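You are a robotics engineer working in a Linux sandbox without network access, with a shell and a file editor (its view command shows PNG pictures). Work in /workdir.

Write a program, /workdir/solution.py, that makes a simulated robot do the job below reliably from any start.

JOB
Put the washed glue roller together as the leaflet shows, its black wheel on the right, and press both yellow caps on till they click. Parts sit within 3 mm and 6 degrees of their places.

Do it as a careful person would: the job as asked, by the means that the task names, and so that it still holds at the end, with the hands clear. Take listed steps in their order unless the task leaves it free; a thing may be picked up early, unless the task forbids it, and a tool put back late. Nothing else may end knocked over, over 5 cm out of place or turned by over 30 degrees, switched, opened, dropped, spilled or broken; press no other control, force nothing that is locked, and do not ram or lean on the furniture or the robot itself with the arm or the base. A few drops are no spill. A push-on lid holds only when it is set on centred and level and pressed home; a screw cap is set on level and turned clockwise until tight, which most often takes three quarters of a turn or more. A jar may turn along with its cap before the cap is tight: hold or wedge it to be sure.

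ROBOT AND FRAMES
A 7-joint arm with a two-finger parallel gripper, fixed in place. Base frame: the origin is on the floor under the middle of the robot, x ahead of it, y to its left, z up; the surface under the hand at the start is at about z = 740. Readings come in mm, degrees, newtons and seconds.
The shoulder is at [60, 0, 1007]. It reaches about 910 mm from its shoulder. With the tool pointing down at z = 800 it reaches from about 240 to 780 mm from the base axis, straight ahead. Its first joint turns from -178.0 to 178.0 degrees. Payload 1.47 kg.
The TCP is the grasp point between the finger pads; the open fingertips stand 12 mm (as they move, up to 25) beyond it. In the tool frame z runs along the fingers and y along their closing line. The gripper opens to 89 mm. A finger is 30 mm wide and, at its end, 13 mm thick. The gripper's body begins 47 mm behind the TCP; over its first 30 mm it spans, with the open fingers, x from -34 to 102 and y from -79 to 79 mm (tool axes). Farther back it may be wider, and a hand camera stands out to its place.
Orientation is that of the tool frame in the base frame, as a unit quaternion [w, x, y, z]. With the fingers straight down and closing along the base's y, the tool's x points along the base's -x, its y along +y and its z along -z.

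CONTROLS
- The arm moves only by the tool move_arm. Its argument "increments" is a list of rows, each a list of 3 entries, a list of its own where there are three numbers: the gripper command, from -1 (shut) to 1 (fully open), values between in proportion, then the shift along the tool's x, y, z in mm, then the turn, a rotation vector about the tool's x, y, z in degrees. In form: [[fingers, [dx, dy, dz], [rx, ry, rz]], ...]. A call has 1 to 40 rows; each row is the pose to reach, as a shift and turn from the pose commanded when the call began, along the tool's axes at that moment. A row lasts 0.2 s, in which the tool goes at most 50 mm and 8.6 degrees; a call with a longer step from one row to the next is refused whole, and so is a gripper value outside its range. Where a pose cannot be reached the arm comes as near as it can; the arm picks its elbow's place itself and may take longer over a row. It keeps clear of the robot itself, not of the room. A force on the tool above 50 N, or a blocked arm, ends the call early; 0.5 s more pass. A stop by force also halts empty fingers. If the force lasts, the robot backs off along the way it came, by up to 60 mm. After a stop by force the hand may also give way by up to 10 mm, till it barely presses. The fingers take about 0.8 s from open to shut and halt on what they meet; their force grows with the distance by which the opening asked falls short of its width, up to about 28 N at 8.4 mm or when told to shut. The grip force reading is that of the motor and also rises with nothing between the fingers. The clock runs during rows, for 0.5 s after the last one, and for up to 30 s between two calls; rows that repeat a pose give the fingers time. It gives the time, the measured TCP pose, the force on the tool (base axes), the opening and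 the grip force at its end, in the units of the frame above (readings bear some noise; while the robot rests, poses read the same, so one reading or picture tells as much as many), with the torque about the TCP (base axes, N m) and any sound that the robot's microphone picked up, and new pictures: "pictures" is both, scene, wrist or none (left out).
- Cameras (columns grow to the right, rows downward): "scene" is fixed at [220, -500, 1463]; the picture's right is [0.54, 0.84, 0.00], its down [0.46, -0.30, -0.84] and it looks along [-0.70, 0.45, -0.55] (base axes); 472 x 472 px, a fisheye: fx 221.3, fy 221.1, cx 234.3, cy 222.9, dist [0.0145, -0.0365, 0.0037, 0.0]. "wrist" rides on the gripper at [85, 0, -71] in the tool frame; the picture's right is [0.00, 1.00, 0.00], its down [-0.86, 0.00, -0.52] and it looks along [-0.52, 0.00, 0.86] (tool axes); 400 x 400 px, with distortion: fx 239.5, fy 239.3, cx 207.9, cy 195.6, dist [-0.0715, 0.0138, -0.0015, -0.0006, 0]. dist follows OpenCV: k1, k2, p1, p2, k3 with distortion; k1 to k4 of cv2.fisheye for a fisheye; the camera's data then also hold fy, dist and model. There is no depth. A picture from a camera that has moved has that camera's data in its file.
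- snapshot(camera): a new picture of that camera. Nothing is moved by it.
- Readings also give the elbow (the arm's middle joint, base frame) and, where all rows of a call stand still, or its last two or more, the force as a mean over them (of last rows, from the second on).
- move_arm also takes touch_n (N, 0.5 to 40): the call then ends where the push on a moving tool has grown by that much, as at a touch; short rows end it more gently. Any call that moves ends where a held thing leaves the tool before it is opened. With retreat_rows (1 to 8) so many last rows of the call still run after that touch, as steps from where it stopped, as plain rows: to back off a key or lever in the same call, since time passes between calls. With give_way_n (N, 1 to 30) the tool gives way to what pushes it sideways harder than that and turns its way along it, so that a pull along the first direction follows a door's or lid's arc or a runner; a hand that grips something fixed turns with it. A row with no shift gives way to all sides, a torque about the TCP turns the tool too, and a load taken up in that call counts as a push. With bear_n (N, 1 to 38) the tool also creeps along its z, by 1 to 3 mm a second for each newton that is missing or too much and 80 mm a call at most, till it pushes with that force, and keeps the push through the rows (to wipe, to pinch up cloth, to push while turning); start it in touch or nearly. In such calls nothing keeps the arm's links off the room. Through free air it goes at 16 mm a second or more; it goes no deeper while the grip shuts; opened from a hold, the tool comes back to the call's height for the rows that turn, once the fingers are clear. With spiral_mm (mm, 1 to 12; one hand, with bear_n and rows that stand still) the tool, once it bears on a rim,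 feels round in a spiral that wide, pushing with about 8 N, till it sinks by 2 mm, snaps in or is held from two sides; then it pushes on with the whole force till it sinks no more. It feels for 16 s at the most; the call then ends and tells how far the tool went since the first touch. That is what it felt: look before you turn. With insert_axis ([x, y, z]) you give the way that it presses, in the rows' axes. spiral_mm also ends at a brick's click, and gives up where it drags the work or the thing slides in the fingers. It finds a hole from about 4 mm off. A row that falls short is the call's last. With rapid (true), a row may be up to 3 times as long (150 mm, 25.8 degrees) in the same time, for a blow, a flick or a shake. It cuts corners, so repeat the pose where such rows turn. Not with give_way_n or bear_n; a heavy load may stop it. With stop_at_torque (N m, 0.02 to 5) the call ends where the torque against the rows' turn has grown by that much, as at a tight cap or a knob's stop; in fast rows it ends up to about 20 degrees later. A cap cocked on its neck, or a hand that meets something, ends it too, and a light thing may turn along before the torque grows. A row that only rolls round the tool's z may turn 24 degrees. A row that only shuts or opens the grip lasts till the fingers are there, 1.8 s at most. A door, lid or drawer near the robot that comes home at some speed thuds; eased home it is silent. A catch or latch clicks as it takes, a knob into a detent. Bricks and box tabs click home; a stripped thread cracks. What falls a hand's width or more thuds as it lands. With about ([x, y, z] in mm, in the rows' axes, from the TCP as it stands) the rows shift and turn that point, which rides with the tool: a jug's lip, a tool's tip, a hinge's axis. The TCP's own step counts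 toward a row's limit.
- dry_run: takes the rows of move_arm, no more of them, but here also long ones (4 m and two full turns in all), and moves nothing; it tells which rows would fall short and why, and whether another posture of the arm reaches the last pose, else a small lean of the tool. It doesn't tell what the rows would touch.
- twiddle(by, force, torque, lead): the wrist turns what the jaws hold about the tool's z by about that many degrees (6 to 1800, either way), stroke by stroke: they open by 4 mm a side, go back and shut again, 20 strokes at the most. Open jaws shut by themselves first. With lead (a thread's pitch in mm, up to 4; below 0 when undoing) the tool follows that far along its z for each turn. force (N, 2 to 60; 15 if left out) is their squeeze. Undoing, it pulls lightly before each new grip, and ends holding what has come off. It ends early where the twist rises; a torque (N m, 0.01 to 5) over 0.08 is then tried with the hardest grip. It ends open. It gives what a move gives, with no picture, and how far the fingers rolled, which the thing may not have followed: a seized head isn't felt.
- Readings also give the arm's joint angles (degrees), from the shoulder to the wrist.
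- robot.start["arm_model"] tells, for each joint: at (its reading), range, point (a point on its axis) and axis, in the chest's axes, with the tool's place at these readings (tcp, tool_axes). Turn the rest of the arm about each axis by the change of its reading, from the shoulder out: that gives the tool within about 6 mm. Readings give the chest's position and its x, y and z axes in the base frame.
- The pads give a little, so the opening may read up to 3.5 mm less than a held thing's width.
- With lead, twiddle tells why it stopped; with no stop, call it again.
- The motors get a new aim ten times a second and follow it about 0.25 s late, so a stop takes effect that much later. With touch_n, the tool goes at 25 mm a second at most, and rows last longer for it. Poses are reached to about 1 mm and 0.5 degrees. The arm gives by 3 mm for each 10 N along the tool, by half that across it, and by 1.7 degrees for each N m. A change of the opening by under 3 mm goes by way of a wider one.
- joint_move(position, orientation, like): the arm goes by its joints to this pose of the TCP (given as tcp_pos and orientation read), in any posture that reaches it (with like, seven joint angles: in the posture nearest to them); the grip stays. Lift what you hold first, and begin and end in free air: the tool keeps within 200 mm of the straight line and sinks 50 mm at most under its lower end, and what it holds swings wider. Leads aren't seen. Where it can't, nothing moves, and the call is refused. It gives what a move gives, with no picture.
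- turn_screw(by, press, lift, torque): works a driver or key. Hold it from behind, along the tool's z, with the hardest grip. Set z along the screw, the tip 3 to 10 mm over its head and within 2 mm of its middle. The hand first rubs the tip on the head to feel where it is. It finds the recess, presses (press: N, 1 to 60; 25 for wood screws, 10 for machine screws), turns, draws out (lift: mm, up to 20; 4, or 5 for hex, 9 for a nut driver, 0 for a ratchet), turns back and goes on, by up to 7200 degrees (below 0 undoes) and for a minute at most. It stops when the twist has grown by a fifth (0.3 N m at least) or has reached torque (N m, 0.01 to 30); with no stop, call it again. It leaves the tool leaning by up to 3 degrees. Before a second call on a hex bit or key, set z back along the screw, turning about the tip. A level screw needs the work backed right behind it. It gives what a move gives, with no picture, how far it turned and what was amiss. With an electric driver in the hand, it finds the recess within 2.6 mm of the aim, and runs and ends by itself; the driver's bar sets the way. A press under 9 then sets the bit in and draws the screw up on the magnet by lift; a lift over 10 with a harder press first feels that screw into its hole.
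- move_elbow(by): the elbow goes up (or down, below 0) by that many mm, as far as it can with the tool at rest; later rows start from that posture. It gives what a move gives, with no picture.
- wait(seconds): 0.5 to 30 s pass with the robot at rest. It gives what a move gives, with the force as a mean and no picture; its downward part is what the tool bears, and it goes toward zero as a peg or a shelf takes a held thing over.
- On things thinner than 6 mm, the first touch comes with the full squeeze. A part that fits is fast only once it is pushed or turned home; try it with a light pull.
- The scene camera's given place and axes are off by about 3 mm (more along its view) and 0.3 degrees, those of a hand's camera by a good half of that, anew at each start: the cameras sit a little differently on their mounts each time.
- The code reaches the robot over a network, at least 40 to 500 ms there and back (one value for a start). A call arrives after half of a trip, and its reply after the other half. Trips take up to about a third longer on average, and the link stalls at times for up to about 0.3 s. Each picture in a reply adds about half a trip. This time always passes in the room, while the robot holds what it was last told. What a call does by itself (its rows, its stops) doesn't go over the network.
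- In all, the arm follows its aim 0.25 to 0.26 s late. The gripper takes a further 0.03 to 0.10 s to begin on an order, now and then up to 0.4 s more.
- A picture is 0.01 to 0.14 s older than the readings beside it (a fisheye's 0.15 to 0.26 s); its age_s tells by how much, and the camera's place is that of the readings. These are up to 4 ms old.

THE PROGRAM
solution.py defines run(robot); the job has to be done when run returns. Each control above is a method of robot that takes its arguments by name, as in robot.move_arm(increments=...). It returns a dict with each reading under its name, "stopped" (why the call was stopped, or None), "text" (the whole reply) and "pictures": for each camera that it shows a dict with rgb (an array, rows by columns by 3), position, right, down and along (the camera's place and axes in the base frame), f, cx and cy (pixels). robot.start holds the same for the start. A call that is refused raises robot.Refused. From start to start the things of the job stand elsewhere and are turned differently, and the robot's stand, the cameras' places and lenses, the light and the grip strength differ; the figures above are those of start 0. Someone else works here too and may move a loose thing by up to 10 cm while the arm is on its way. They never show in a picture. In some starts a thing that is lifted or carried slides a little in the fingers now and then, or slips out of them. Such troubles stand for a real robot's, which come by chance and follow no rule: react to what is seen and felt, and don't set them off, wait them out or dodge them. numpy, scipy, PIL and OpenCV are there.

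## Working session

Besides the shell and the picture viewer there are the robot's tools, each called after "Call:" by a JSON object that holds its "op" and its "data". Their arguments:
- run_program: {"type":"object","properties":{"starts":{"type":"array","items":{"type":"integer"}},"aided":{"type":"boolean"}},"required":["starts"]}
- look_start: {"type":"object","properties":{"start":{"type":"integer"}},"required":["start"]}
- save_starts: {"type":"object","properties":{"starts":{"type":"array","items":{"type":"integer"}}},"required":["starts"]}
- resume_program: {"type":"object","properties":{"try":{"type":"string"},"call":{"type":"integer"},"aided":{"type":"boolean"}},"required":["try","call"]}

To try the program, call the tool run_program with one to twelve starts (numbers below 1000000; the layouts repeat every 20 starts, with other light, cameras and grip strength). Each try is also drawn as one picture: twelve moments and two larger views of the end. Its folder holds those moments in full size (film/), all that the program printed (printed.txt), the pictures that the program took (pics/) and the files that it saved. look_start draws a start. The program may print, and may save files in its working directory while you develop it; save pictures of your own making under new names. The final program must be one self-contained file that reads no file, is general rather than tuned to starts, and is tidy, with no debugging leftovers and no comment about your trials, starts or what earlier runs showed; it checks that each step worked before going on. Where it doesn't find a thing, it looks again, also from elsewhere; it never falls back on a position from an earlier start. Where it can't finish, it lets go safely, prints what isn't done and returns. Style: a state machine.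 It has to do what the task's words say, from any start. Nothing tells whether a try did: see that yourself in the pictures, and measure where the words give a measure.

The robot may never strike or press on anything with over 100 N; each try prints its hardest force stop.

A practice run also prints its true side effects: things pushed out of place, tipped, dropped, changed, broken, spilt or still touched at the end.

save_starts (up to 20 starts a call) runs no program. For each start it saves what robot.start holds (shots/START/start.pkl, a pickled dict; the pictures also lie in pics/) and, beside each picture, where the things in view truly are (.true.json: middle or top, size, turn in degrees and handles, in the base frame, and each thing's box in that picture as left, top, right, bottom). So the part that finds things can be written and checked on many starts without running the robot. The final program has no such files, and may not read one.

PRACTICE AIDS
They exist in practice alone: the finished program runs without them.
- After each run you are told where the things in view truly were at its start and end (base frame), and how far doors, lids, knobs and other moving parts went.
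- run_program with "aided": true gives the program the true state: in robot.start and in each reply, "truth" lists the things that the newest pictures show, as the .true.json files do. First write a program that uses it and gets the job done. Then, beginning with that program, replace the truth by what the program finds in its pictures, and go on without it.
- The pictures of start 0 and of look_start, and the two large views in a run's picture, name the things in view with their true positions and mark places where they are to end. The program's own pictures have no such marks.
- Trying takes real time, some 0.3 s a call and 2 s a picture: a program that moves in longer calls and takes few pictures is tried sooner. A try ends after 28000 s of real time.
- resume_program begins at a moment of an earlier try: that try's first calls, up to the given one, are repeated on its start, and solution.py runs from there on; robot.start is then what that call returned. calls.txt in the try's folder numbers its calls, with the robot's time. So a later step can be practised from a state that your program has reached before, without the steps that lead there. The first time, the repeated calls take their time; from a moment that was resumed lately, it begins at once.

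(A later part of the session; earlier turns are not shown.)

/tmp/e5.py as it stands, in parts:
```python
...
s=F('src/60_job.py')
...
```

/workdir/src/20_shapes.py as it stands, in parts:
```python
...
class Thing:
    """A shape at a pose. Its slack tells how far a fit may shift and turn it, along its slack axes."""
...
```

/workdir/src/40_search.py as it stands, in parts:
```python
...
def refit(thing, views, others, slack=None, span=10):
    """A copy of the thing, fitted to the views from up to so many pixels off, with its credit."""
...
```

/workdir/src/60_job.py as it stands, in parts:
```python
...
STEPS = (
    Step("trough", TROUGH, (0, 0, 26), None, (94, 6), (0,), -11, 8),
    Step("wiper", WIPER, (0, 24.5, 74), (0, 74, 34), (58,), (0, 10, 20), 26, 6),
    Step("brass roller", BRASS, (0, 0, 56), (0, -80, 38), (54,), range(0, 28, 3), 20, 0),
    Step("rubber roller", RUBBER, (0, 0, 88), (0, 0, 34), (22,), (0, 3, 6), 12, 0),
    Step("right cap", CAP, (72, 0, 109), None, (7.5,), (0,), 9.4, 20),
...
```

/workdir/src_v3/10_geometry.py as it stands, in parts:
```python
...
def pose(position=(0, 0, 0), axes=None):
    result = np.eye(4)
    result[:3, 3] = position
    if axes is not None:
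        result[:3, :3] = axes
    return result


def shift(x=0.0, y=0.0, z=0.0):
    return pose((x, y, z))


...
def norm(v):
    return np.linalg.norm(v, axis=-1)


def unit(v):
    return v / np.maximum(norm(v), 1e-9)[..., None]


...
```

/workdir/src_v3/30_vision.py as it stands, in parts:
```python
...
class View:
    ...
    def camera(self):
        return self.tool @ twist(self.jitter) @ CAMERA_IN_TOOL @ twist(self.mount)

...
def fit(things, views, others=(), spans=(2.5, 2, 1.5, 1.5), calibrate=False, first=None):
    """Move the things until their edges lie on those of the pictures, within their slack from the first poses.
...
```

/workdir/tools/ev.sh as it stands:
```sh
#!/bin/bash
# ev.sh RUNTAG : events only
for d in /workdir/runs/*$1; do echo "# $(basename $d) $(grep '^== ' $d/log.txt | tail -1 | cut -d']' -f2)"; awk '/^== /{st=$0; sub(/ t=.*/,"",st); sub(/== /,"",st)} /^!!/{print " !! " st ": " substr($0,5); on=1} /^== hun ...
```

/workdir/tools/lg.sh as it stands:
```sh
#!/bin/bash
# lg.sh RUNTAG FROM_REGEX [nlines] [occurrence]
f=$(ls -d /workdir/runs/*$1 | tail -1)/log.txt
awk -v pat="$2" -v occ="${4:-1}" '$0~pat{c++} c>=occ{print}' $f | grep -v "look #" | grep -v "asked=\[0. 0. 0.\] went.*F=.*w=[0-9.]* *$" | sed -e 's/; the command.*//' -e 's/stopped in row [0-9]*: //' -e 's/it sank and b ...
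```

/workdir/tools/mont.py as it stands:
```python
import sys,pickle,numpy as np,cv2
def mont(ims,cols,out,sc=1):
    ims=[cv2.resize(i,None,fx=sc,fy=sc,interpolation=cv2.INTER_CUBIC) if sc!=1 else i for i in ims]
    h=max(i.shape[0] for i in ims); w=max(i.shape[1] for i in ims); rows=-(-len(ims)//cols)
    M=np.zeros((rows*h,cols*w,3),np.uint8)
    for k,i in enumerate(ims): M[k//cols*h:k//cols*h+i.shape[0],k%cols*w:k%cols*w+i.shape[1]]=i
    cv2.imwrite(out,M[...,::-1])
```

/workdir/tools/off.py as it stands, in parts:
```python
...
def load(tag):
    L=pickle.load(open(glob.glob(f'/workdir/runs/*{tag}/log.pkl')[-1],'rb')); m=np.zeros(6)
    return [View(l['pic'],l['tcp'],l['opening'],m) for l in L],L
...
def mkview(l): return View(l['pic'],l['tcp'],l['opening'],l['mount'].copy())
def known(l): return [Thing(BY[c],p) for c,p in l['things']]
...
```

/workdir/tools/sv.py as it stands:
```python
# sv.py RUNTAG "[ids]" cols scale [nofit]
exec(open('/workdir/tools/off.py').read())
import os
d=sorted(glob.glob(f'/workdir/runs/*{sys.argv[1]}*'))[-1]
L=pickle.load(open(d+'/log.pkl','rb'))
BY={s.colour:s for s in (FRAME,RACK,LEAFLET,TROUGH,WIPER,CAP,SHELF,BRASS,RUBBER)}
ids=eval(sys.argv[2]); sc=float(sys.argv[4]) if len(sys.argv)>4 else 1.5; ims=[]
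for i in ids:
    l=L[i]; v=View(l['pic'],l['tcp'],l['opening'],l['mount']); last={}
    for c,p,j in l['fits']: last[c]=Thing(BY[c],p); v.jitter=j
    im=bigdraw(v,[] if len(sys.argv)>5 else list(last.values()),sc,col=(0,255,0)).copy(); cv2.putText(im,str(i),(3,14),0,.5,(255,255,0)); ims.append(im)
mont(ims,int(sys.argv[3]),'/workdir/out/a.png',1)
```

Call:
{"op": "run_program", "data": {"starts": [42,43,48,52,53,55,56,57,58,59], "aided": true}}

```text
start 42: the program ran to its end; ended at 559 s after 161 calls; force stops 0; side effects: none; picture: runs/021_start42/film.png
truly, at the start (base frame, mm): roller frame middle [355.0, 400.0, 793.0], turned 29.0 degrees; glue trough middle [175.0, 481.0, 754.0], turned -72.0 degrees; glue wiper middle [622.0, 286.0, 774.0], turned -53.0 degrees; brass roller middle [525.0, 173.0, 778.0], turned -45.0 degrees; rubber roller middle [575.0, 236.0, 774.0], turned -45.0 degrees; feed shelf middle [339.0, 627.0, 745.0], turned -38.0 degrees; bearing cap middle [267.0, 564.0, 750.0], turned 97.0 degrees; bearing cap middle [230.0, 686.0, 750.0], turned -158.0 degrees
truly, at the end (base frame, mm): roller frame middle [355.0, 400.0, 793.0], turned 29.0 degrees; glue trough middle [349.0, 413.0, 766.0], turned -151.0 degrees; glue wiper middle [337.0, 434.0, 814.0], turned 29.0 degrees; brass roller middle [534.0, 211.0, 768.0], turned -45.0 degrees; rubber roller middle [575.0, 236.0, 774.0], turned -45.0 degrees; feed shelf middle [339.0, 627.0, 745.0], turned -38.0 degrees; bearing cap middle [267.0, 564.0, 750.0], turned 97.0 degrees; bearing cap middle [230.0, 686.0, 750.0], turned -158.0 degrees
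brass roller: it slipped out of the fingers
brass roller: the hand has no room to grip it
brass roller: the hand has no room to grip it
brass roller: the hand has no room to grip it
brass roller: the hand has no room to grip it
brass roller: the hand has no room to grip it
brass roller: the hand has no room to grip it
brass roller: the hand has no room to grip it
brass roller: the hand has no room to grip it
brass roller: the hand has no room to grip it
brass roller: the hand has no room to grip it
brass roller: the hand has no room to grip it
Not done: brass roller, rubber roller, right cap, left cap, shelf

start 43: the program ran to its end; ended at 596 s after 288 calls; force stops 0; side effects: none; picture: runs/021_start43/film.png
truly, at the start (base frame, mm): roller frame middle [357.0, 379.0, 793.0], turned 147.0 degrees; glue trough middle [234.0, 505.0, 754.0], turned -137.0 degrees; glue wiper middle [593.0, 324.0, 774.0], turned -45.0 degrees; brass roller middle [490.0, 208.0, 778.0], turned -45.0 degrees; rubber roller middle [540.0, 271.0, 774.0], turned -45.0 degrees; feed shelf middle [484.0, 478.0, 745.0], turned -39.0 degrees; bearing cap middle [201.0, 598.0, 750.0], turned 2.0 degrees; bearing cap middle [353.0, 550.0, 750.0], turned 27.0 degrees; letter w block middle [702.0, -18.0, 757.0], turned -43.0 degrees
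truly, at the end (base frame, mm): roller frame middle [357.0, 379.0, 793.0], turned 147.0 degrees; glue trough middle [349.0, 367.0, 766.0], turned -33.0 degrees; glue wiper middle [336.0, 348.0, 814.0], turned -33.0 degrees; brass roller middle [343.0, 372.0, 796.0], turned 147.0 degrees; rubber roller middle [350.0, 368.0, 828.0], turned -33.0 degrees; feed shelf middle [381.0, 415.0, 811.0], turned 147.0 degrees; bearing cap middle [289.0, 407.0, 849.0], turned -34.0 degrees; bearing cap middle [410.0, 329.0, 849.0], turned -33.0 degrees; roller leaflet middle [570.0, 652.0, 873.0], turned -36.0 degrees
rubber roller: it slipped out of the fingers
rubber roller: the hand met something on its way
The glue roller is put together.

start 48: the program ran to its end; ended at 506 s after 283 calls; force stops 0; side effects: none; picture: runs/021_start48/film.png
truly, at the start (base frame, mm): roller frame middle [278.0, 406.0, 793.0], turned -37.0 degrees; glue trough middle [33.0, 598.0, 754.0], turned 174.0 degrees; glue wiper middle [516.0, 314.0, 774.0], turned -58.0 degrees; brass roller middle [419.0, 208.0, 778.0], turned -45.0 degrees; rubber roller middle [469.0, 271.0, 774.0], turned -45.0 degrees; feed shelf middle [176.0, 533.0, 745.0], turned 34.0 degrees; bearing cap middle [127.0, 711.0, 750.0], turned -9.0 degrees; bearing cap middle [324.0, 629.0, 750.0], turned 56.0 degrees; letter w block middle [631.0, -18.0, 757.0], turned -43.0 degrees; roller leaflet middle [590.0, 526.0, 873.0], turned -28.0 degrees; letter o block middle [677.0, 28.0, 757.0], turned -45.0 degrees; metal spacer middle [722.0, 73.0, 755.0], turned -45.0 degrees
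truly, at the end (base frame, mm): roller frame middle [278.0, 406.0, 793.0], turned -37.0 degrees; glue trough middle [285.0, 416.0, 766.0], turned -37.0 degrees; glue wiper middle [300.0, 436.0, 814.0], turned -37.0 degrees; brass roller middle [294.0, 411.0, 796.0], turned -37.0 degrees; rubber roller middle [286.0, 417.0, 828.0], turned -37.0 degrees; feed shelf middle [252.0, 372.0, 811.0], turned 143.0 degrees; bearing cap middle [228.0, 460.0, 849.0], turned -37.0 degrees; bearing cap middle [343.0, 373.0, 849.0], turned -37.0 degrees
rubber roller: it did not go in
The glue roller is put together.

start 52: the program ran to its end; ended at 569 s after 293 calls; force stops 0; side effects: none; picture: runs/021_start52/film.png
truly, at the start (base frame, mm): roller frame middle [437.0, 76.0, 793.0], turned -34.0 degrees; glue trough middle [332.0, 374.0, 754.0], turned -48.0 degrees; glue wiper middle [498.0, -140.0, 774.0], turned -90.0 degrees; brass roller middle [344.0, -149.0, 778.0], turned -90.0 degrees; rubber roller middle [424.0, -140.0, 774.0], turned -90.0 degrees; feed shelf middle [480.0, 369.0, 745.0], turned 75.0 degrees; bearing cap middle [688.0, 289.0, 750.0], turned 104.0 degrees; bearing cap middle [502.0, 241.0, 750.0], turned 176.0 degrees; roller leaflet middle [679.0, -39.0, 873.0], turned -85.0 degrees
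truly, at the end (base frame, mm): roller frame middle [437.0, 77.0, 793.0], turned -34.0 degrees; glue trough middle [445.0, 88.0, 766.0], turned 146.0 degrees; glue wiper middle [459.0, 108.0, 814.0], turned -34.0 degrees; brass roller middle [453.0, 83.0, 796.0], turned -34.0 degrees; rubber roller middle [444.0, 88.0, 828.0], turned -34.0 degrees; feed shelf middle [413.0, 41.0, 811.0], turned -35.0 degrees; bearing cap middle [385.0, 128.0, 849.0], turned 145.0 degrees; bearing cap middle [504.0, 47.0, 849.0], turned 145.0 degrees; roller leaflet middle [679.0, -39.0, 873.0], turned -85.0 degrees
trough: it did not go in
The glue roller is put together.

start 53: the program ran to its end; ended at 596 s after 289 calls; force stops 0; side effects: none; picture: runs/021_start53/film.png
truly, at the start (base frame, mm): roller frame middle [367.0, 424.0, 793.0], turned -168.0 degrees; glue trough middle [134.0, 529.0, 754.0], turned 82.0 degrees; glue wiper middle [593.0, 324.0, 774.0], turned -45.0 degrees; brass roller middle [490.0, 208.0, 778.0], turned -45.0 degrees; rubber roller middle [540.0, 271.0, 774.0], turned -45.0 degrees; feed shelf middle [313.0, 684.0, 745.0], turned 32.0 degrees; bearing cap middle [378.0, 639.0, 750.0], turned -137.0 degrees; roller leaflet middle [670.0, 541.0, 873.0], turned -37.0 degrees
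truly, at the end (base frame, mm): roller frame middle [367.0, 424.0, 793.0], turned -168.0 degrees; glue trough middle [369.0, 411.0, 766.0], turned 12.0 degrees; glue wiper middle [374.0, 387.0, 814.0], turned 12.0 degrees; brass roller middle [361.0, 409.0, 796.0], turned -168.0 degrees; rubber roller middle [370.0, 411.0, 828.0], turned 12.0 degrees; feed shelf middle [357.0, 466.0, 811.0], turned 13.0 degrees; bearing cap middle [440.0, 426.0, 849.0], turned 13.0 degrees; bearing cap middle [299.0, 395.0, 849.0], turned -168.0 degrees; roller leaflet middle [670.0, 541.0, 873.0], turned -37.0 degrees
trough: it slipped out of the fingers
wiper: it slipped out of the fingers
The glue roller is put together.

start 55: the program ran to its end; ended at 584 s after 278 calls; force stops 0; side effects: none; picture: runs/021_start55/film.png
truly, at the start (base frame, mm): roller frame middle [256.0, 442.0, 793.0], turned -49.0 degrees; glue trough middle [42.0, 580.0, 754.0], turned 136.0 degrees; glue wiper middle [522.0, 324.0, 774.0], turned -45.0 degrees; brass roller middle [419.0, 208.0, 778.0], turned -45.0 degrees; rubber roller middle [469.0, 271.0, 774.0], turned -45.0 degrees; feed shelf middle [137.0, 615.0, 745.0], turned -30.0 degrees; bearing cap middle [188.0, 753.0, 750.0], turned -11.0 degrees; bearing cap middle [270.0, 602.0, 750.0], turned -45.0 degrees; roller leaflet middle [578.0, 546.0, 873.0], turned -33.0 degrees
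truly, at the end (base frame, mm): roller frame middle [256.0, 442.0, 793.0], turned -49.0 degrees; glue trough middle [267.0, 451.0, 766.0], turned 131.0 degrees; glue wiper middle [285.0, 466.0, 814.0], turned -49.0 degrees; brass roller middle [273.0, 444.0, 796.0], turned -49.0 degrees; rubber roller middle [267.0, 450.0, 828.0], turned 131.0 degrees; feed shelf middle [224.0, 414.0, 811.0], turned -49.0 degrees; bearing cap middle [220.0, 505.0, 849.0], turned -50.0 degrees; bearing cap middle [314.0, 396.0, 849.0], turned -49.0 degrees
left cap: it does not sit in its place
The glue roller is put together.

start 56: the program ran to its end; ended at 632 s after 307 calls; force stops 0; side effects: none; picture: runs/021_start56/film.png
truly, at the start (base frame, mm): roller frame middle [251.0, 364.0, 793.0], turned 57.0 degrees; glue trough middle [112.0, 511.0, 754.0], turned 173.0 degrees; glue wiper middle [486.0, 288.0, 774.0], turned -45.0 degrees; brass roller middle [384.0, 173.0, 778.0], turned -45.0 degrees; rubber roller middle [434.0, 236.0, 774.0], turned -45.0 degrees; feed shelf middle [12.0, 600.0, 745.0], turned -166.0 degrees; bearing cap middle [223.0, 553.0, 750.0], turned -131.0 degrees; bearing cap middle [278.0, 545.0, 750.0], turned 116.0 degrees; roller leaflet middle [409.0, 680.0, 873.0], turned -63.0 degrees
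truly, at the end (base frame, mm): roller frame middle [251.0, 364.0, 793.0], turned 58.0 degrees; glue trough middle [239.0, 372.0, 766.0], turned -122.0 degrees; glue wiper middle [219.0, 385.0, 814.0], turned 58.0 degrees; brass roller middle [244.0, 379.0, 796.0], turned 58.0 degrees; rubber roller middle [239.0, 372.0, 828.0], turned 58.0 degrees; feed shelf middle [286.0, 341.0, 811.0], turned -122.0 degrees; bearing cap middle [278.0, 432.0, 849.0], turned -122.0 degrees; bearing cap middle [201.0, 311.0, 849.0], turned -123.0 degrees
wiper: it does not sit in its place
wiper: it does not sit in its place
right cap: it is not where it was
The glue roller is put together.

start 57: the program ran to its end; ended at 474 s after 263 calls; force stops 0; side effects: none; picture: runs/021_start57/film.png
truly, at the start (base frame, mm): roller frame middle [303.0, 412.0, 793.0], turned -6.0 degrees; glue trough middle [148.0, 522.0, 754.0], turned 39.0 degrees; glue wiper middle [522.0, 324.0, 774.0], turned -45.0 degrees; brass roller middle [419.0, 208.0, 778.0], turned -45.0 degrees; rubber roller middle [469.0, 271.0, 774.0], turned -45.0 degrees; feed shelf middle [73.0, 626.0, 745.0], turned -7.0 degrees; bearing cap middle [224.0, 647.0, 750.0], turned -92.0 degrees; bearing cap middle [270.0, 619.0, 750.0], turned 177.0 degrees; letter w block middle [631.0, -18.0, 757.0], turned -43.0 degrees; letter o block middle [677.0, 28.0, 757.0], turned -45.0 degrees; letter e block middle [671.0, -57.0, 757.0], turned -42.0 degrees; metal spacer middle [722.0, 73.0, 755.0], turned -45.0 degrees; letter a block middle [716.0, -12.0, 757.0], turned -45.0 degrees; letter f block middle [762.0, 33.0, 757.0], turned -44.0 degrees; letter e block middle [711.0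, -97.0, 757.0], turned -49.0 degrees; letter e block middle [756.0, -52.0, 757.0], turned -43.0 degrees
truly, at the end (base frame, mm): roller frame middle [303.0, 412.0, 793.0], turned -6.0 degrees; glue trough middle [303.0, 425.0, 766.0], turned -6.0 degrees; glue wiper middle [306.0, 450.0, 814.0], turned -6.0 degrees; brass roller middle [313.0, 425.0, 796.0], turned -6.0 degrees; rubber roller middle [304.0, 426.0, 828.0], turned -6.0 degrees; feed shelf middle [299.0, 369.0, 811.0], turned -5.0 degrees; bearing cap middle [232.0, 432.0, 849.0], turned 174.0 degrees; bearing cap middle [376.0, 418.0, 849.0], turned 175.0 degrees; roller leaflet middle [525.0, 593.0, 873.0], turned -46.0 degrees
The glue roller is put together.

start 58: the program ran to its end; ended at 653 s after 276 calls; force stops 0; side effects: none; picture: runs/021_start58/film.png
truly, at the start (base frame, mm): roller frame middle [407.0, 120.0, 793.0], turned -13.0 degrees; glue trough middle [327.0, 352.0, 754.0], turned -65.0 degrees; glue wiper middle [498.0, -90.0, 774.0], turned -90.0 degrees; brass roller middle [344.0, -99.0, 778.0], turned -90.0 degrees; rubber roller middle [424.0, -90.0, 774.0], turned -90.0 degrees; feed shelf middle [470.0, 304.0, 745.0], turned 89.0 degrees; bearing cap middle [459.0, 445.0, 750.0], turned 116.0 degrees; bearing cap middle [533.0, 337.0, 750.0], turned 71.0 degrees; metal spacer middle [462.0, -409.0, 755.0], turned -90.0 degrees; letter o block middle [398.0, -409.0, 757.0], turned -90.0 degrees; letter w block middle [334.0, -409.0, 757.0], turned -88.0 degrees; letter f block middle [462.0, -465.0, 757.0], turned -89.0 degrees; letter a block middle [398.0, -465.0, 757.0], turned -90.0 degrees
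truly, at the end (base frame, mm): roller frame middle [407.0, 120.0, 793.0], turned -13.0 degrees; glue trough middle [410.0, 134.0, 766.0], turned 167.0 degrees; glue wiper middle [415.0, 158.0, 814.0], turned -13.0 degrees; brass roller middle [419.0, 132.0, 796.0], turned -13.0 degrees; rubber roller middle [411.0, 133.0, 828.0], turned -13.0 degrees; feed shelf middle [398.0, 79.0, 811.0], turned -13.0 degrees; bearing cap middle [480.0, 117.0, 849.0], turned 167.0 degrees; bearing cap middle [340.0, 150.0, 849.0], turned 166.0 degrees; roller leaflet middle [717.0, 208.0, 873.0], turned -102.0 degrees
trough: it is not where it was
trough: it slipped out of the fingers
The glue roller is put together.

start 59: the program ran to its end; ended at 469 s after 250 calls; force stops 0; side effects: none; picture: runs/021_start59/film.png
truly, at the start (base frame, mm): roller frame middle [258.0, 352.0, 793.0], turned -112.0 degrees; glue trough middle [-13.0, 523.0, 754.0], turned 168.0 degrees; glue wiper middle [473.0, 281.0, 774.0], turned -48.0 degrees; brass roller middle [384.0, 173.0, 778.0], turned -45.0 degrees; rubber roller middle [434.0, 236.0, 774.0], turned -45.0 degrees; feed shelf middle [66.0, 606.0, 745.0], turned -52.0 degrees; bearing cap middle [159.0, 609.0, 750.0], turned -72.0 degrees; bearing cap middle [203.0, 583.0, 750.0], turned 90.0 degrees; roller leaflet middle [458.0, 608.0, 873.0], turned -38.0 degrees
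truly, at the end (base frame, mm): roller frame middle [258.0, 352.0, 793.0], turned -112.0 degrees; glue trough middle [270.0, 347.0, 766.0], turned 68.0 degrees; glue wiper middle [293.0, 337.0, 814.0], turned -113.0 degrees; brass roller middle [267.0, 338.0, 796.0], turned -112.0 degrees; rubber roller middle [269.0, 346.0, 828.0], turned 68.0 degrees; feed shelf middle [219.0, 368.0, 811.0], turned -112.0 degrees; bearing cap middle [298.0, 413.0, 849.0], turned -113.0 degrees; bearing cap middle [243.0, 280.0, 849.0], turned -112.0 degrees; roller leaflet middle [458.0, 608.0, 873.0], turned -38.0 degrees
The glue roller is put together.
```

```bash
cd /workdir && export OMP_NUM_THREADS=1 OPENBLAS_NUM_THREADS=1; tools/ev.sh 021_start42 | head -8; n=$(grep -n "inspect #" runs/021_start42/log.txt | tail -1 | sed 's/.*#\([0-9]*\).*/\1/'); python3 tools/sv.py 021_start42 "[$n-1,$n]" 2 1.6; tools/lg.sh 021_start43 "slipped" 30 | grep -v "fit red"
```

```text
# 021_start42  t=534.9 cpu=310
 !! carry [brass roller]: ('it slipped out of the fingers')
 inspect #38 [456.6 320. 764.7] up=[0.1 0. 1.] sup=0.20 cr=0.01 cl=0.07 TRUE ([534, 211, 768], 40)
 search brass -> [528.2 216.6 768.2] up=[0. -0. 1.] sup=0.78 cr=0.59 cl=0.36 7s
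 inspect #40 [527.9 217.3 768.2] up=[-0. 0. 1.] sup=0.71 cr=0.57 cl=0.31 TRUE ([534, 211, 768], 40)
 !! choose_grasp [brass roller]: ('the hand has no room to grip it')
 inspect #42 [527.8 218.2 768.2] up=[-0. 0. 1.] sup=0.74 cr=0.61 cl=0.32 TRUE ([534, 211, 768], 40)
 !! choose_grasp [brass roller]: ('the hand has no room to grip it')
!! Trouble(it slipped out of the fingers)
== recover [rubber roller] t=318.9 cpu=52
 mv t=319.9 {give_way_n: 3, touch_n: 20} asked=[0. 0. 54.2] went=[-0.1 0.1 -0.1] F=[0.2, 0.8, -1.4] w=0.1 the held thing left the tool
!! Trouble(the hand met something on its way)
== recover [rubber roller] t=319.9 cpu=52
 mv t=323.1 {give_way_n: 3, touch_n: 20} asked=[0. 0. 54.3] went=[1.2 -0.7 54.2] F=[-0.1, -0.1, 0.1] w=0.1 
== locate [rubber roller] t=323.1 cpu=53
 inspect #49 [547.7 283.3 756.5] up=[0.09 0. 1.] sup=0.17 cr=0.06 cl=0.08 TRUE ([540.0, 271.0, 774.0], 9)
== hunt [rubber roller] t=332.0 cpu=54
 fit black [48, 49] moved=[-2.7 -0.8 -0. 0. 0. 2.5] sup=0.50/37 cr=0.02 cl=0.21
 fit black [48, 49] moved=[-3. -3.6 -5.3 0. -0.1 5.2] sup=0.51/22 cr=0.02 cl=0.22
 search black -> [540.6 270. 773.8] up=[0. -0. 1.] sup=0.85 cr=0.70 cl=0.46 9s
 inspect #51 [539.7 270.3 773.8] up=[0. 0. 1.] sup=0.85 cr=0.72 cl=0.47 TRUE ([540.0, 271.0, 774.0], 9)
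== choose_grasp [rubber roller] t=350.2 cpu=65
 misfit 220.9 mm 11.4 deg [190.8 -97.6 -53.5]
 plan w=23.8+20 lean=0/0 drop=0 cost=0.9 staging=False at=[514. 296. 791.] goalup=[0. 0. 1.]
== pick [rubber roller] t=350.2 cpu=66
 fit black [52] moved=[0.1 0.5 -0.1 0. 0. 0.3] sup=0.83/162 cr=0.69 cl=0.53
 fit black [52] moved=[0. -0. -0.1 0. 0.3 0.] sup=0.86/163 cr=0.73 cl=0.54
 mv t=366.2 {touch_n: 5} asked=[-0.3 -1.4 -48.5] went=[-0.2 -1. -47.6] F=[0.2, -0.1, 0.5] w=43.9 
 fit black [53] moved=[-0.6 0.6 -0.1 -0. 0. -0.1] sup=0.84/153 cr=0.66 cl=0.54
 fit black [53] moved=[0.1 -0.1 -0.1 0. 0.8 0.] sup=0.87/160 cr=0.73 cl=0.55
 mv t=369.1 {touch_n: 5} asked=[-0.7 0.5 -22.5] went=[0.1 0.3 -22.6] F=[-0.4, -0.6, -0.3] w=43.9 
 mv t=373.8 {give_way_n: 3, touch_n: 20} asked=[0. 0. 45.] went=[-0.4 0.1 43.9] F=[-0.8, 0.7, -0.6] w=23.5 lift=-10.0 
 hand #54 [-1.3 0.4 0.4 -0. 0.5 -0.3] sup=0.90 cl=0.55
== carry [rubber roller] t=373.8 cpu=68
== insert [rubber roller] t=379.4 cpu=68
 hand #55 [-1.3 0.3 0.6 -0. 0.7 -0.3] sup=0.85 cl=0.42
 mv t=382.5 {touch_n: 8} asked=[-0.5 2.4 -23.] went=[0.2 1.5 -22.4] F=[0.2, -0.3, -1.6] w=23.5 lift=26.9 
```

View /workdir/out/a.png

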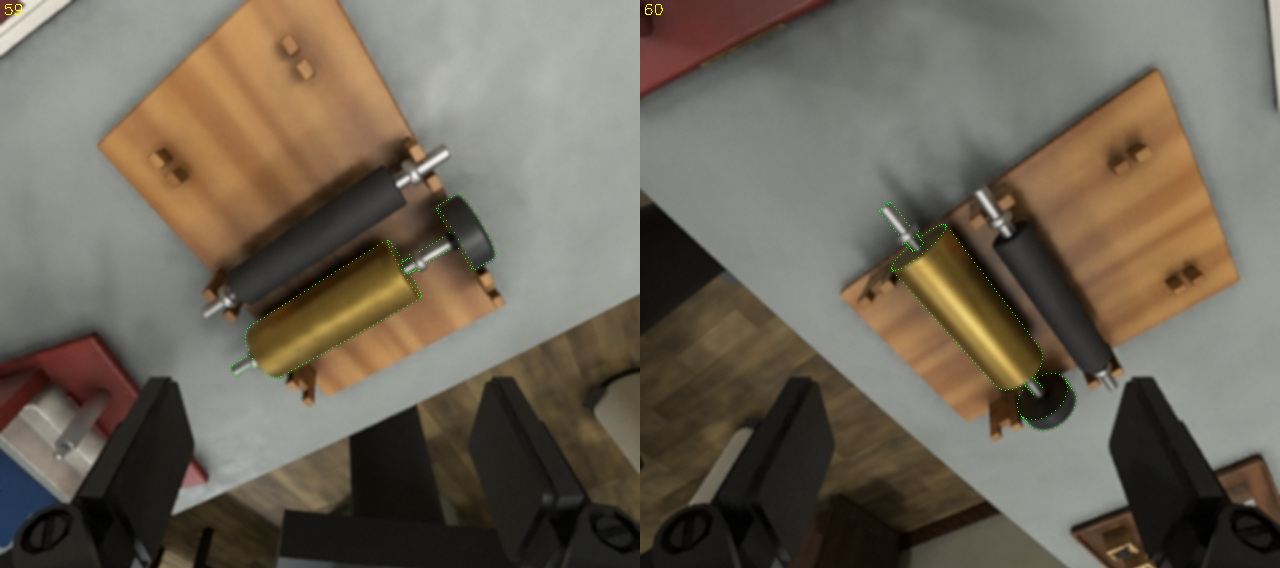

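```bash
cd /workdir && tools/lg.sh 021_start48 "== insert .rubber" 22 | grep -v "fit red"; echo; tools/lg.sh 021_start52 "== choose_grasp .trough" 36 | grep -v "fit red\|fit grey"; echo; tools/lg.sh 021_start55 "== insert .left" 26 | grep -v "fit red"
```

```text
== insert [rubber roller] t=278.6 cpu=55
 hand #47 [-0.3 0.2 -0.6 -0. 0.2 -0.1] sup=0.77 cl=0.39
 mv t=281.0 {touch_n: 8} asked=[1.3 1.5 -20.8] went=[1.4 3. -20.5] F=[-0.8, -0.3, -1.5] w=23.7 lift=26.2 
 hand #48 [0.1 0.3 0.6 0. 0.1 -0.2] sup=0.72 cl=0.34
 mv t=282.7 {touch_n: 8} asked=[-0.8 -1.4 -1.3] went=[-1.4 -1.6 -1.4] F=[-0.2, 0.1, -1.6] w=23.7 lift=26.1 
 hand #49 [0.1 0.3 0.7 0. 0.2 -0.2] sup=0.72 cl=0.34
 mv t=285.2 {touch_n: 3} asked=[0. 0. -12.] went=[-0.9 -0.5 -3.5] F=[1.3, 1.0, -0.5] w=23.7 lift=22.8 TOUCH
 mv t=286.2 {touch_n: 8} asked=[0. 0. 3.] went=[1.3 -0.9 2.5] F=[-0.8, 0.0, -0.8] w=23.7 lift=25.2 
 mv t=287.9 {touch_n: 5, give_way_n: 2} asked=[0. 0. -12.] went=[1.6 0.1 -3.6] F=[0.1, -0.2, 0.6] w=23.7 lift=22.2 TOUCH
 mv t=288.9 {touch_n: 8} asked=[2.2 -1.6 3.] went=[1.5 -0.1 2.9] F=[-0.1, -0.3, -0.3] w=23.7 lift=24.9 
 mv t=290.1 {touch_n: 5, give_way_n: 2} asked=[0. 0. -12.] went=[-1. 0. -0.3] F=[-0.1, 0.0, -0.6] w=23.7 lift=24.6 TOUCH
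 mv t=291.3 {touch_n: 8} asked=[-4.3 3.2 3.] went=[-2.6 3.4 2.9] F=[0.6, -0.1, -0.4] w=23.7 lift=27.5 
 mv t=293.2 {touch_n: 5, give_way_n: 2} asked=[0. 0. -12.] went=[0.3 -0.4 -6.9] F=[0.5, -1.0, -1.1] w=23.7 lift=21.1 TOUCH
!! Trouble(it did not go in)
== recover [rubber roller] t=293.2 cpu=57
 mv t=295.2 {give_way_n: 3, touch_n: 20} asked=[-0. 0. 27.8] went=[-0.5 -0.9 27.4] F=[0.5, 0.7, -0.9] w=23.7 lift=48.4 
== carry [rubber roller] t=295.2 cpu=57
== insert [rubber roller] t=297.4 cpu=57
 hand #50 [-0.3 0.2 -0.6 -0. 0.2 -0.1] sup=0.77 cl=0.39

== choose_grasp [trough] t=74.6 cpu=30
 misfit 308.1 mm 14.0 deg [-112.1 286.7 -12.]
 plan w=56+20 lean=12/12 drop=0 cost=1.3 staging=False at=[334. 373. 778.] goalup=[0. 0. 1.]
== pick [trough] t=74.6 cpu=32
 mv t=84.4 {touch_n: 5} asked=[-7.6 7.2 -47.2] went=[-9.4 7. -49.7] F=[-0.5, 0.6, 0.1] w=76.0 
 mv t=86.8 {touch_n: 5} asked=[-1.7 5.5 -20.4] went=[-0.1 5.2 -20.8] F=[-0.3, 0.4, -0.2] w=76.0 
 mv t=91.3 {give_way_n: 3, touch_n: 20} asked=[0. -0. 45.] went=[1.9 0. 46.1] F=[-0.4, 0.2, -0.4] w=56.1 lift=34.7 
 hand #14 [0.4 0.5 -0.6 0. -0.8 -0.3] sup=0.86 cl=0.40
== carry [trough] t=91.3 cpu=33
== insert [trough] t=100.8 cpu=33
 hand #15 [0.3 0.4 -0.2 0. -0.4 -0.3] sup=0.84 cl=0.43
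 mv t=103.3 {touch_n: 8} asked=[0.6 0.5 -16.8] went=[-0.2 2.1 -15.8] F=[0.1, -0.5, -0.3] w=56.1 lift=98.7 
 hand #16 [0.2 0.4 -0.1 0. -0.3 -0.3] sup=0.73 cl=0.39
 mv t=106.9 {touch_n: 3} asked=[0. 0. -12.] went=[0.2 -1.1 -12.5] F=[0.3, -0.8, 0.6] w=56.1 lift=86.2 
 hand #17 [0.2 0.4 0. 0. -0.1 -0.4] sup=0.71 cl=0.40
 mv t=111.7 {touch_n: 8} asked=[1.5 0.5 -76.7] went=[-0.8 0.5 -77.4] F=[-0.7, 0.2, -0.3] w=56.1 lift=9.0 
 hand #18 [-0.1 0.3 0.1 0. -0.2 -0.1] sup=0.78 cl=0.38
 mv t=113.7 {touch_n: 8} asked=[2.3 -0.1 1.1] went=[4.5 -0.1 0.3] F=[0.0, 0.5, -0.1] w=56.1 lift=9.4 
 hand #19 [-0.3 0.3 0.1 0. -0.2 -0.2] sup=0.82 cl=0.40
 mv t=116.1 {touch_n: 3} asked=[0. 0. -11.4] went=[-1.3 1.4 -3.] F=[0.8, -0.5, 0.1] w=56.1 lift=6.4 TOUCH
 mv t=133.1 {bear_n: 8, spiral_mm: 2.5} asked=[0. 0. 0.] went=[3.6 4. -0.8] F=[-3.2, 1.5, 12.6] w=56.1 lift=5.6 
!! Trouble(it did not go in)
== recover [trough] t=133.1 cpu=37
 mv t=139.1 {give_way_n: 3, touch_n: 20} asked=[0. 0. 107.9] went=[3.1 -3.3 105.8] F=[0.1, 0.2, -0.9] w=56.1 lift=111.4 
== carry [trough] t=139.1 cpu=37
== insert [trough] t=142.3 cpu=37
 hand #20 [0.2 0.4 0. -0. 0.1 -0.1] sup=0.73 cl=0.38
 mv t=144.6 {touch_n: 8} asked=[-1. 0.5 -15.3] went=[-1.9 -0.7 -17.4] F=[-0.9, 0.1, -0.7] w=56.1 lift=95.4 

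== insert [left cap] t=456.4 cpu=68
 hand #68 [-0.2 0.1 -0.2 -0.1 -0. -0.1] sup=0.55 cl=0.28
 mv t=459.2 {touch_n: 8} asked=[1.3 0.7 -14.5] went=[1.6 1.1 -13.2] F=[-0.7, -0.8, -0.6] w=20.6 lift=14.1 
 hand #69 [-0.2 -0.1 -0.1 0.1 -0. -0.2] sup=0.56 cl=0.29
 mv t=461.7 {touch_n: 8} asked=[0.2 0.6 -0.5] went=[-0.7 0. -2.6] F=[-0.1, -0.6, 0.0] w=20.6 lift=11.6 
 hand #70 [-0.2 0. -0.1 -0.1 -0. -0.2] sup=0.62 cl=0.31
 mv t=465.1 {touch_n: 3} asked=[0. 0. -12.] went=[0.4 0.8 -4.1] F=[0.1, -0.1, 0.6] w=20.6 lift=7.5 TOUCH
 mv t=468.7 {bear_n: 20, spiral_mm: 2.5} asked=[0. 0. 0.] went=[-0.8 -1.8 -7.8] F=[-0.1, -0.1, 0.9] w=19.4 lift=-0.3 snap SANK
 mv t=472.0 {give_way_n: 3, touch_n: 20} asked=[-0. -0. 13.5] went=[-0.2 1.2 13.1] F=[-0.9, 0.2, -0.1] w=24.8 
== check [left cap] t=472.0 cpu=71
 fit yellow [71, 72] moved=[0.3 -1. -2.8 0.9 2.5 -0.3] sup=0.86/206 cr=0.72 cl=0.57
 misfit 3.0 mm 2.7 deg [0.3 -1. -2.8]
!! Trouble(it does not sit in its place)
== recover [left cap] t=480.8 cpu=73
== locate [left cap] t=480.8 cpu=73
 inspect #74 [219.1 504.4 845.6] up=[-0.04 0.02 1.] sup=0.93 cr=0.72 cl=0.59 TRUE ([220.0, 505.0, 849.0], 0)
== choose_grasp [left cap] t=491.5 cpu=75
 misfit 2.6 mm 2.7 deg [-0.7 -0.8 -2.4]
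== press [left cap] t=491.5 cpu=75
 mv t=501.5 {touch_n: 4} asked=[0.5 -0.9 -6.7] went=[0.8 -0.8 -7.6] F=[-0.8, -0.6, 0.0] w=0.0 
 mv t=503.8 {touch_n: 4} asked=[0. 0. -18.] went=[0.4 -1.1 -12.1] F=[0.2, -1.7, 0.9] w=0.0 TOUCH
 mv t=507.3 {give_way_n: 3, touch_n: 20} asked=[-0. 0. 6.8] went=[0.5 -1.4 0.9] F=[1.7, 5.1, 6.6] w=0.0 
```

```bash
cd /workdir && tools/lg.sh 021_start56 "== choose_grasp .wiper" 60 | grep -v "fit red"
```

```text
== choose_grasp [wiper] t=144.6 cpu=33
 misfit 287.1 mm 77.3 deg [267.5 -96.3 -39.7]
 plan w=32+20 lean=0/0 drop=0 cost=0.0 staging=False at=[485. 288. 798.] goalup=[-0. 0. 1.]
== pick [wiper] t=144.6 cpu=34
 fit blue [26] moved=[1.4 0.9 -0.6 -0. -0. 0.1] sup=1.00/152 cr=0.83 cl=0.61
 mv t=155.5 {touch_n: 5} asked=[1. 0.8 -48.] went=[0.7 2.1 -46.5] F=[-0.3, -0.1, -1.0] w=51.9 
 fit blue [27] moved=[-1.4 -0.1 0. 0. 0. -0.1] sup=0.96/152 cr=0.85 cl=0.64
 mv t=158.1 {touch_n: 5} asked=[-0.9 -1.2 -23.4] went=[-0.9 -1.4 -23.7] F=[0.5, 0.3, -0.9] w=51.9 
 mv t=162.8 {give_way_n: 3, touch_n: 20} asked=[-0. 0. 45.] went=[0. 0.3 45.1] F=[0.7, -0.3, -0.5] w=32.0 lift=4.0 
 hand #28 [-0.4 0.5 0.3 -0.3 0.2 -0.3] sup=0.99 cl=0.61
== carry [wiper] t=162.8 cpu=35
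== insert [wiper] t=170.0 cpu=35
 hand #29 [-0.4 0.6 0.3 -0.3 0.2 -0.4] sup=0.98 cl=0.58
 mv t=172.8 {touch_n: 8} asked=[1.1 -1.9 -16.5] went=[0.9 -2.3 -15.5] F=[0.0, 0.1, 0.3] w=32.0 lift=61.9 
 hand #30 [-0.4 0.6 0.3 -0.2 0.2 -0.4] sup=0.98 cl=0.59
 mv t=175.1 {touch_n: 8} asked=[0.6 -0.1 -0.2] went=[0. 0.1 0.1] F=[-0.2, 0.1, -0.6] w=32.0 lift=62.0 
 hand #31 [-0.4 0.6 0.3 -0.2 0.2 -0.4] sup=0.98 cl=0.59
 mv t=178.3 {touch_n: 3} asked=[0. 0. -12.] went=[0.6 0.1 -7.5] F=[-0.3, 0.0, 0.2] w=32.0 lift=54.5 TOUCH
 mv t=201.7 {bear_n: 6, spiral_mm: 2.5} asked=[0. 0. 0.] went=[-0.1 1.4 -55.8] F=[3.5, -3.0, 0.3] w=32.0 lift=-1.3 
 mv t=206.8 {give_way_n: 3, touch_n: 20} asked=[-0. -0. 53.4] went=[-0.1 0. 53.3] F=[0.0, -0.4, 0.8] w=36.8 
== check [wiper] t=206.8 cpu=37
 fit blue [32, 33] moved=[0.3 0.3 3.1 -0.7 0. 0.2] sup=0.83/330 cr=0.58 cl=0.51
 misfit 3.1 mm 0.8 deg [0.3 0.3 3.1]
!! Trouble(it does not sit in its place)
== recover [wiper] t=216.5 cpu=39
== press [wiper] t=216.5 cpu=39
 mv t=225.9 {touch_n: 4} asked=[-0.1 -1. -5.8] went=[2. -1.4 -5.3] F=[-0.3, 0.1, 0.8] w=0.0 
 mv t=228.2 {touch_n: 4} asked=[0. 0. -18.] went=[0. 0.7 -13.8] F=[0.3, -0.9, 0.2] w=0.0 TOUCH
 mv t=232.3 {give_way_n: 3, touch_n: 20} asked=[-0. 0. 25.] went=[-1.2 -0.1 19.3] F=[-0.1, 0.1, 0.0] w=0.0 
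== check [wiper] t=232.3 cpu=39
 fit blue [34, 35] moved=[0.7 -0.2 5.1 2.7 -3.2 -0.2] sup=0.61/192 cr=0.14 cl=0.33
 misfit 5.1 mm 4.2 deg [0.7 -0.2 5.1]
!! Trouble(it does not sit in its place)
== recover [wiper] t=240.8 cpu=40
== locate [wiper] t=240.8 cpu=40
 inspect #37 [217.3 384.4 814.4] up=[-0.01 -0.01 1.] sup=0.85 cr=0.64 cl=0.54 TRUE ([219.0, 385.0, 814.0], 0)
== choose_grasp [wiper] t=250.7 cpu=41
 misfit 1.2 mm 0.8 deg [-0.7 -0.5 0.8]
== check [wiper] t=250.7 cpu=41
 fit blue [38, 39] moved=[-0.3 0.4 1.4 -0.5 0. 0.2] sup=0.85/328 cr=0.60 cl=0.51
 misfit 1.5 mm 0.6 deg [-0.3 0.4 1.4]
== locate [brass roller] t=259.5 cpu=43
 inspect #41 [376.4 180.9 777.9] up=[-0. 0. 1.] sup=0.74 cr=0.51 cl=0.36 TRUE ([384.0, 173.0, 778.0], 9)
== choose_grasp [brass roller] t=269.7 cpu=44
 misfit 235.8 mm 102.6 deg [138.1 -190.3 -17.6]
 plan w=39.8+20 lean=0/10 drop=21 cost=3.8 staging=False at=[402. 155. 794.] goalup=[0. 0.2 1.]
== pick [brass roller] t=269.7 cpu=48
 fit brass [42] moved=[2.1 0.3 -0.4 -0. 0. 0.] sup=0.72/229 cr=0.56 cl=0.30
 mv t=286.5 {touch_n: 5} asked=[1.8 0.2 -47.7] went=[-0.3 -2.3 -47.6] F=[-0.2, -0.4, 0.7] w=60.0 
 fit brass [43] moved=[-1.1 -0.9 -0.3 -0. -0. 0.] sup=0.67/212 cr=0.47 cl=0.22
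 mv t=289.1 {touch_n: 5} asked=[0.2 1. -21.9] went=[0.8 1.9 -22.3] F=[-0.4, -0.8, 0.3] w=60.0 
 mv t=293.8 {give_way_n: 3, touch_n: 20} asked=[0. 0. 45.] went=[0.9 0.1 44.6] F=[0.2, 0.1, -3.8] w=39.5 lift=26.6 
 hand #44 [0.3 0.3 1.5 -0. -0. 0.5] sup=0.50 cl=0.21
== carry [brass roller] t=293.8 cpu=49
```

```bash
cd /workdir && export OMP_NUM_THREADS=1 OPENBLAS_NUM_THREADS=1 && cat > tools/t29.py <<'E'
exec(open('/workdir/tools/off.py').read())
import re as RE
res=collections.defaultdict(list)
for d in sorted(glob.glob('/workdir/runs/021_*'))[int(sys.argv[1])::2]:
    L=pickle.load(open(d+'/log.pkl','rb')); txt=open(d+'/log.txt').read()
    for m in RE.finditer(r'== check \[(.*?)\].*?fit red \[(\d+), (\d+)\]',txt,RE.S):
        st=[s for s in STEPS if s.name==m[1]][0]; ids=int(m[2]),int(m[3]); vs=[mkview(L[i]) for i in ids]
        K=known(L[ids[0]]); fr=K[0]; others=K[1:]
        fr=refit(fr,vs,others+[Thing(st.shape,fr.pose@shift(*st.seat))]); seat=fr.pose@shift(*st.seat)
        p=refit(Thing(st.shape,seat),vs,others+[fr],(4,4,4,5,5,5)); e0=(p.pose-seat)[:3,3]
        fit([fr,p],vs,others,first=[fr.pose,seat]); seat=fr.pose@shift(*st.seat); e1=(p.pose-seat)[:3,3]
        ang=np.degrees(np.arccos(np.prod([unit(v.camera[:3,3]-p.position) for v in vs],0).sum()))
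        res[st.shape.colour].append(np.r_[norm(e0[:2]),e0[2],norm(e1[:2]),e1[2],ang,p.credit])
pickle.dump(dict(res),open(f'/workdir/out/chk{sys.argv[1]}.pkl','wb'))
E
python3 tools/t29.py 0 & python3 tools/t29.py 1; wait; python3 - <<'E'
import pickle,numpy as np
np.set_printoptions(precision=1,suppress=True,linewidth=170)
a,b=(pickle.load(open(f'/workdir/out/chk{i}.pkl','rb')) for i in (0,1))
for k in a:
    r=np.array(a[k]+b[k]); print(k); 
    for n,c in zip(('xy','z','joint xy','joint z','angle'),r.T): print('  ',n,c)
E
```

```text
grey
   xy [0.6 1.2 0.6 0.7 0.6 1.1 1.  0.5 1.  0.5]
   z [ 0.3 -0.2  0.1  1.5  0.4 -0.3  1.1  0.1  0.4 -0. ]
   joint xy [0.8 1.3 0.7 0.2 0.6 1.  0.8 0.5 0.8 0.4]
   joint z [ 0.6 -0.2  0.1  0.8  0.1 -0.2  0.7 -0.2  0.1  0.4]
   angle [42.8 42.4 42.9 44.3 42.5 43.4 43.3 43.1 43.1 42.8]
blue
   xy [0.5 0.2 0.5 0.4 0.8 0.5 0.9 0.5 0.7 0.1 0.6 1.3]
   z [-0.2 -0.5 -1.3  3.1  5.1  1.4 -0.  -0.  -0.5  0.1 -0.6 -1.2]
   joint xy [0.7 0.2 0.5 0.5 1.2 0.6 0.8 0.6 0.7 0.2 0.7 0.8]
   joint z [-0.5 -0.8 -0.   1.1  1.9  0.2 -0.4 -0.3 -0.6 -0.4 -0.4 -0. ]
   angle [43.4 42.4 42.9 43.3 42.2 44.  42.5 42.4 43.  42.7 43.5 42.7]
brass
   xy [0.5 0.5 0.6 0.9 1.4 0.9 0.5 0.3 1.2]
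   z [-0.6 -0.4  0.1 -1.1 -0.1 -0.6 -0.5 -0.9 -0.6]
   joint xy [0.5 0.5 0.6 0.9 1.4 0.8 0.5 0.3 1.2]
   joint z [-0.6 -0.5  0.1 -0.4 -0.1 -0.2 -0.6 -0.7 -0. ]
   angle [59.6 43.1 43.8 42.  43.2 60.6 59.1 60.5 42.9]
black
   xy [0.1 0.  0.7 0.7 0.4 1.2 1.1 0.7 0.6]
   z [-0.6 -1.2 -0.2  0.3 -0.9 -1.3 -1.1 -0.3  0.6]
   joint xy [0.1 0.3 0.7 0.8 0.3 1.  1.  0.7 0.6]
   joint z [-0.9 -0.6 -0.1 -0.4 -0.9 -0.9 -0.4 -0.2  0.5]
   angle [42.6 43.  42.9 42.6 43.6 42.4 42.8 42.3 43.4]
yellow
   xy [0.2 0.3 0.3 0.1 0.2 0.1 0.1 0.2 0.2 0.3 0.  0.4 0.2 1.1 0.6 0.5 0.5 0.2 0.1]
   z [-0.9 -1.1 -1.  -0.1  0.3  0.1 -0.3 -0.4 -0.5 -0.2 -0.2 -0.2 -0.9 -2.8 -1.4 -1.4 -1.   0.4  0.1]
   joint xy [0.2 0.2 0.1 0.1 0.3 0.3 0.2 0.1 0.1 0.2 0.2 0.3 0.3 0.5 0.3 0.3 0.2 0.3 0.1]
   joint z [-1.  -1.  -0.6 -0.4 -0.6 -0.6 -0.8 -0.5 -0.3 -0.5 -0.4 -0.5 -0.4 -1.2 -0.9 -1.  -0.7  0.4 -0.2]
   angle [42.8 41.7 42.2 42.  43.8 42.6 42.4 42.5 44.4 43.9 43.3 44.2 42.6 43.2 43.1 43.6 43.9 43.1 42.9]
beech
   xy [0.1 0.8 1.  0.5 0.7 0.2 0.1 0.4 0.2]
   z [-0.6 -0.5  0.5 -0.2  0.2  0.5  0.1 -0.5  0.4]
   joint xy [0.3 0.7 0.8 0.5 0.7 0.2 0.2 0.3 0.1]
   joint z [ 0.  -0.3  0.3  0.3 -0.1  0.5  0.4  0.1  0.4]
   angle [43.5 42.8 43.  42.1 42.9 44.2 42.2 43.5 43.3]
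```

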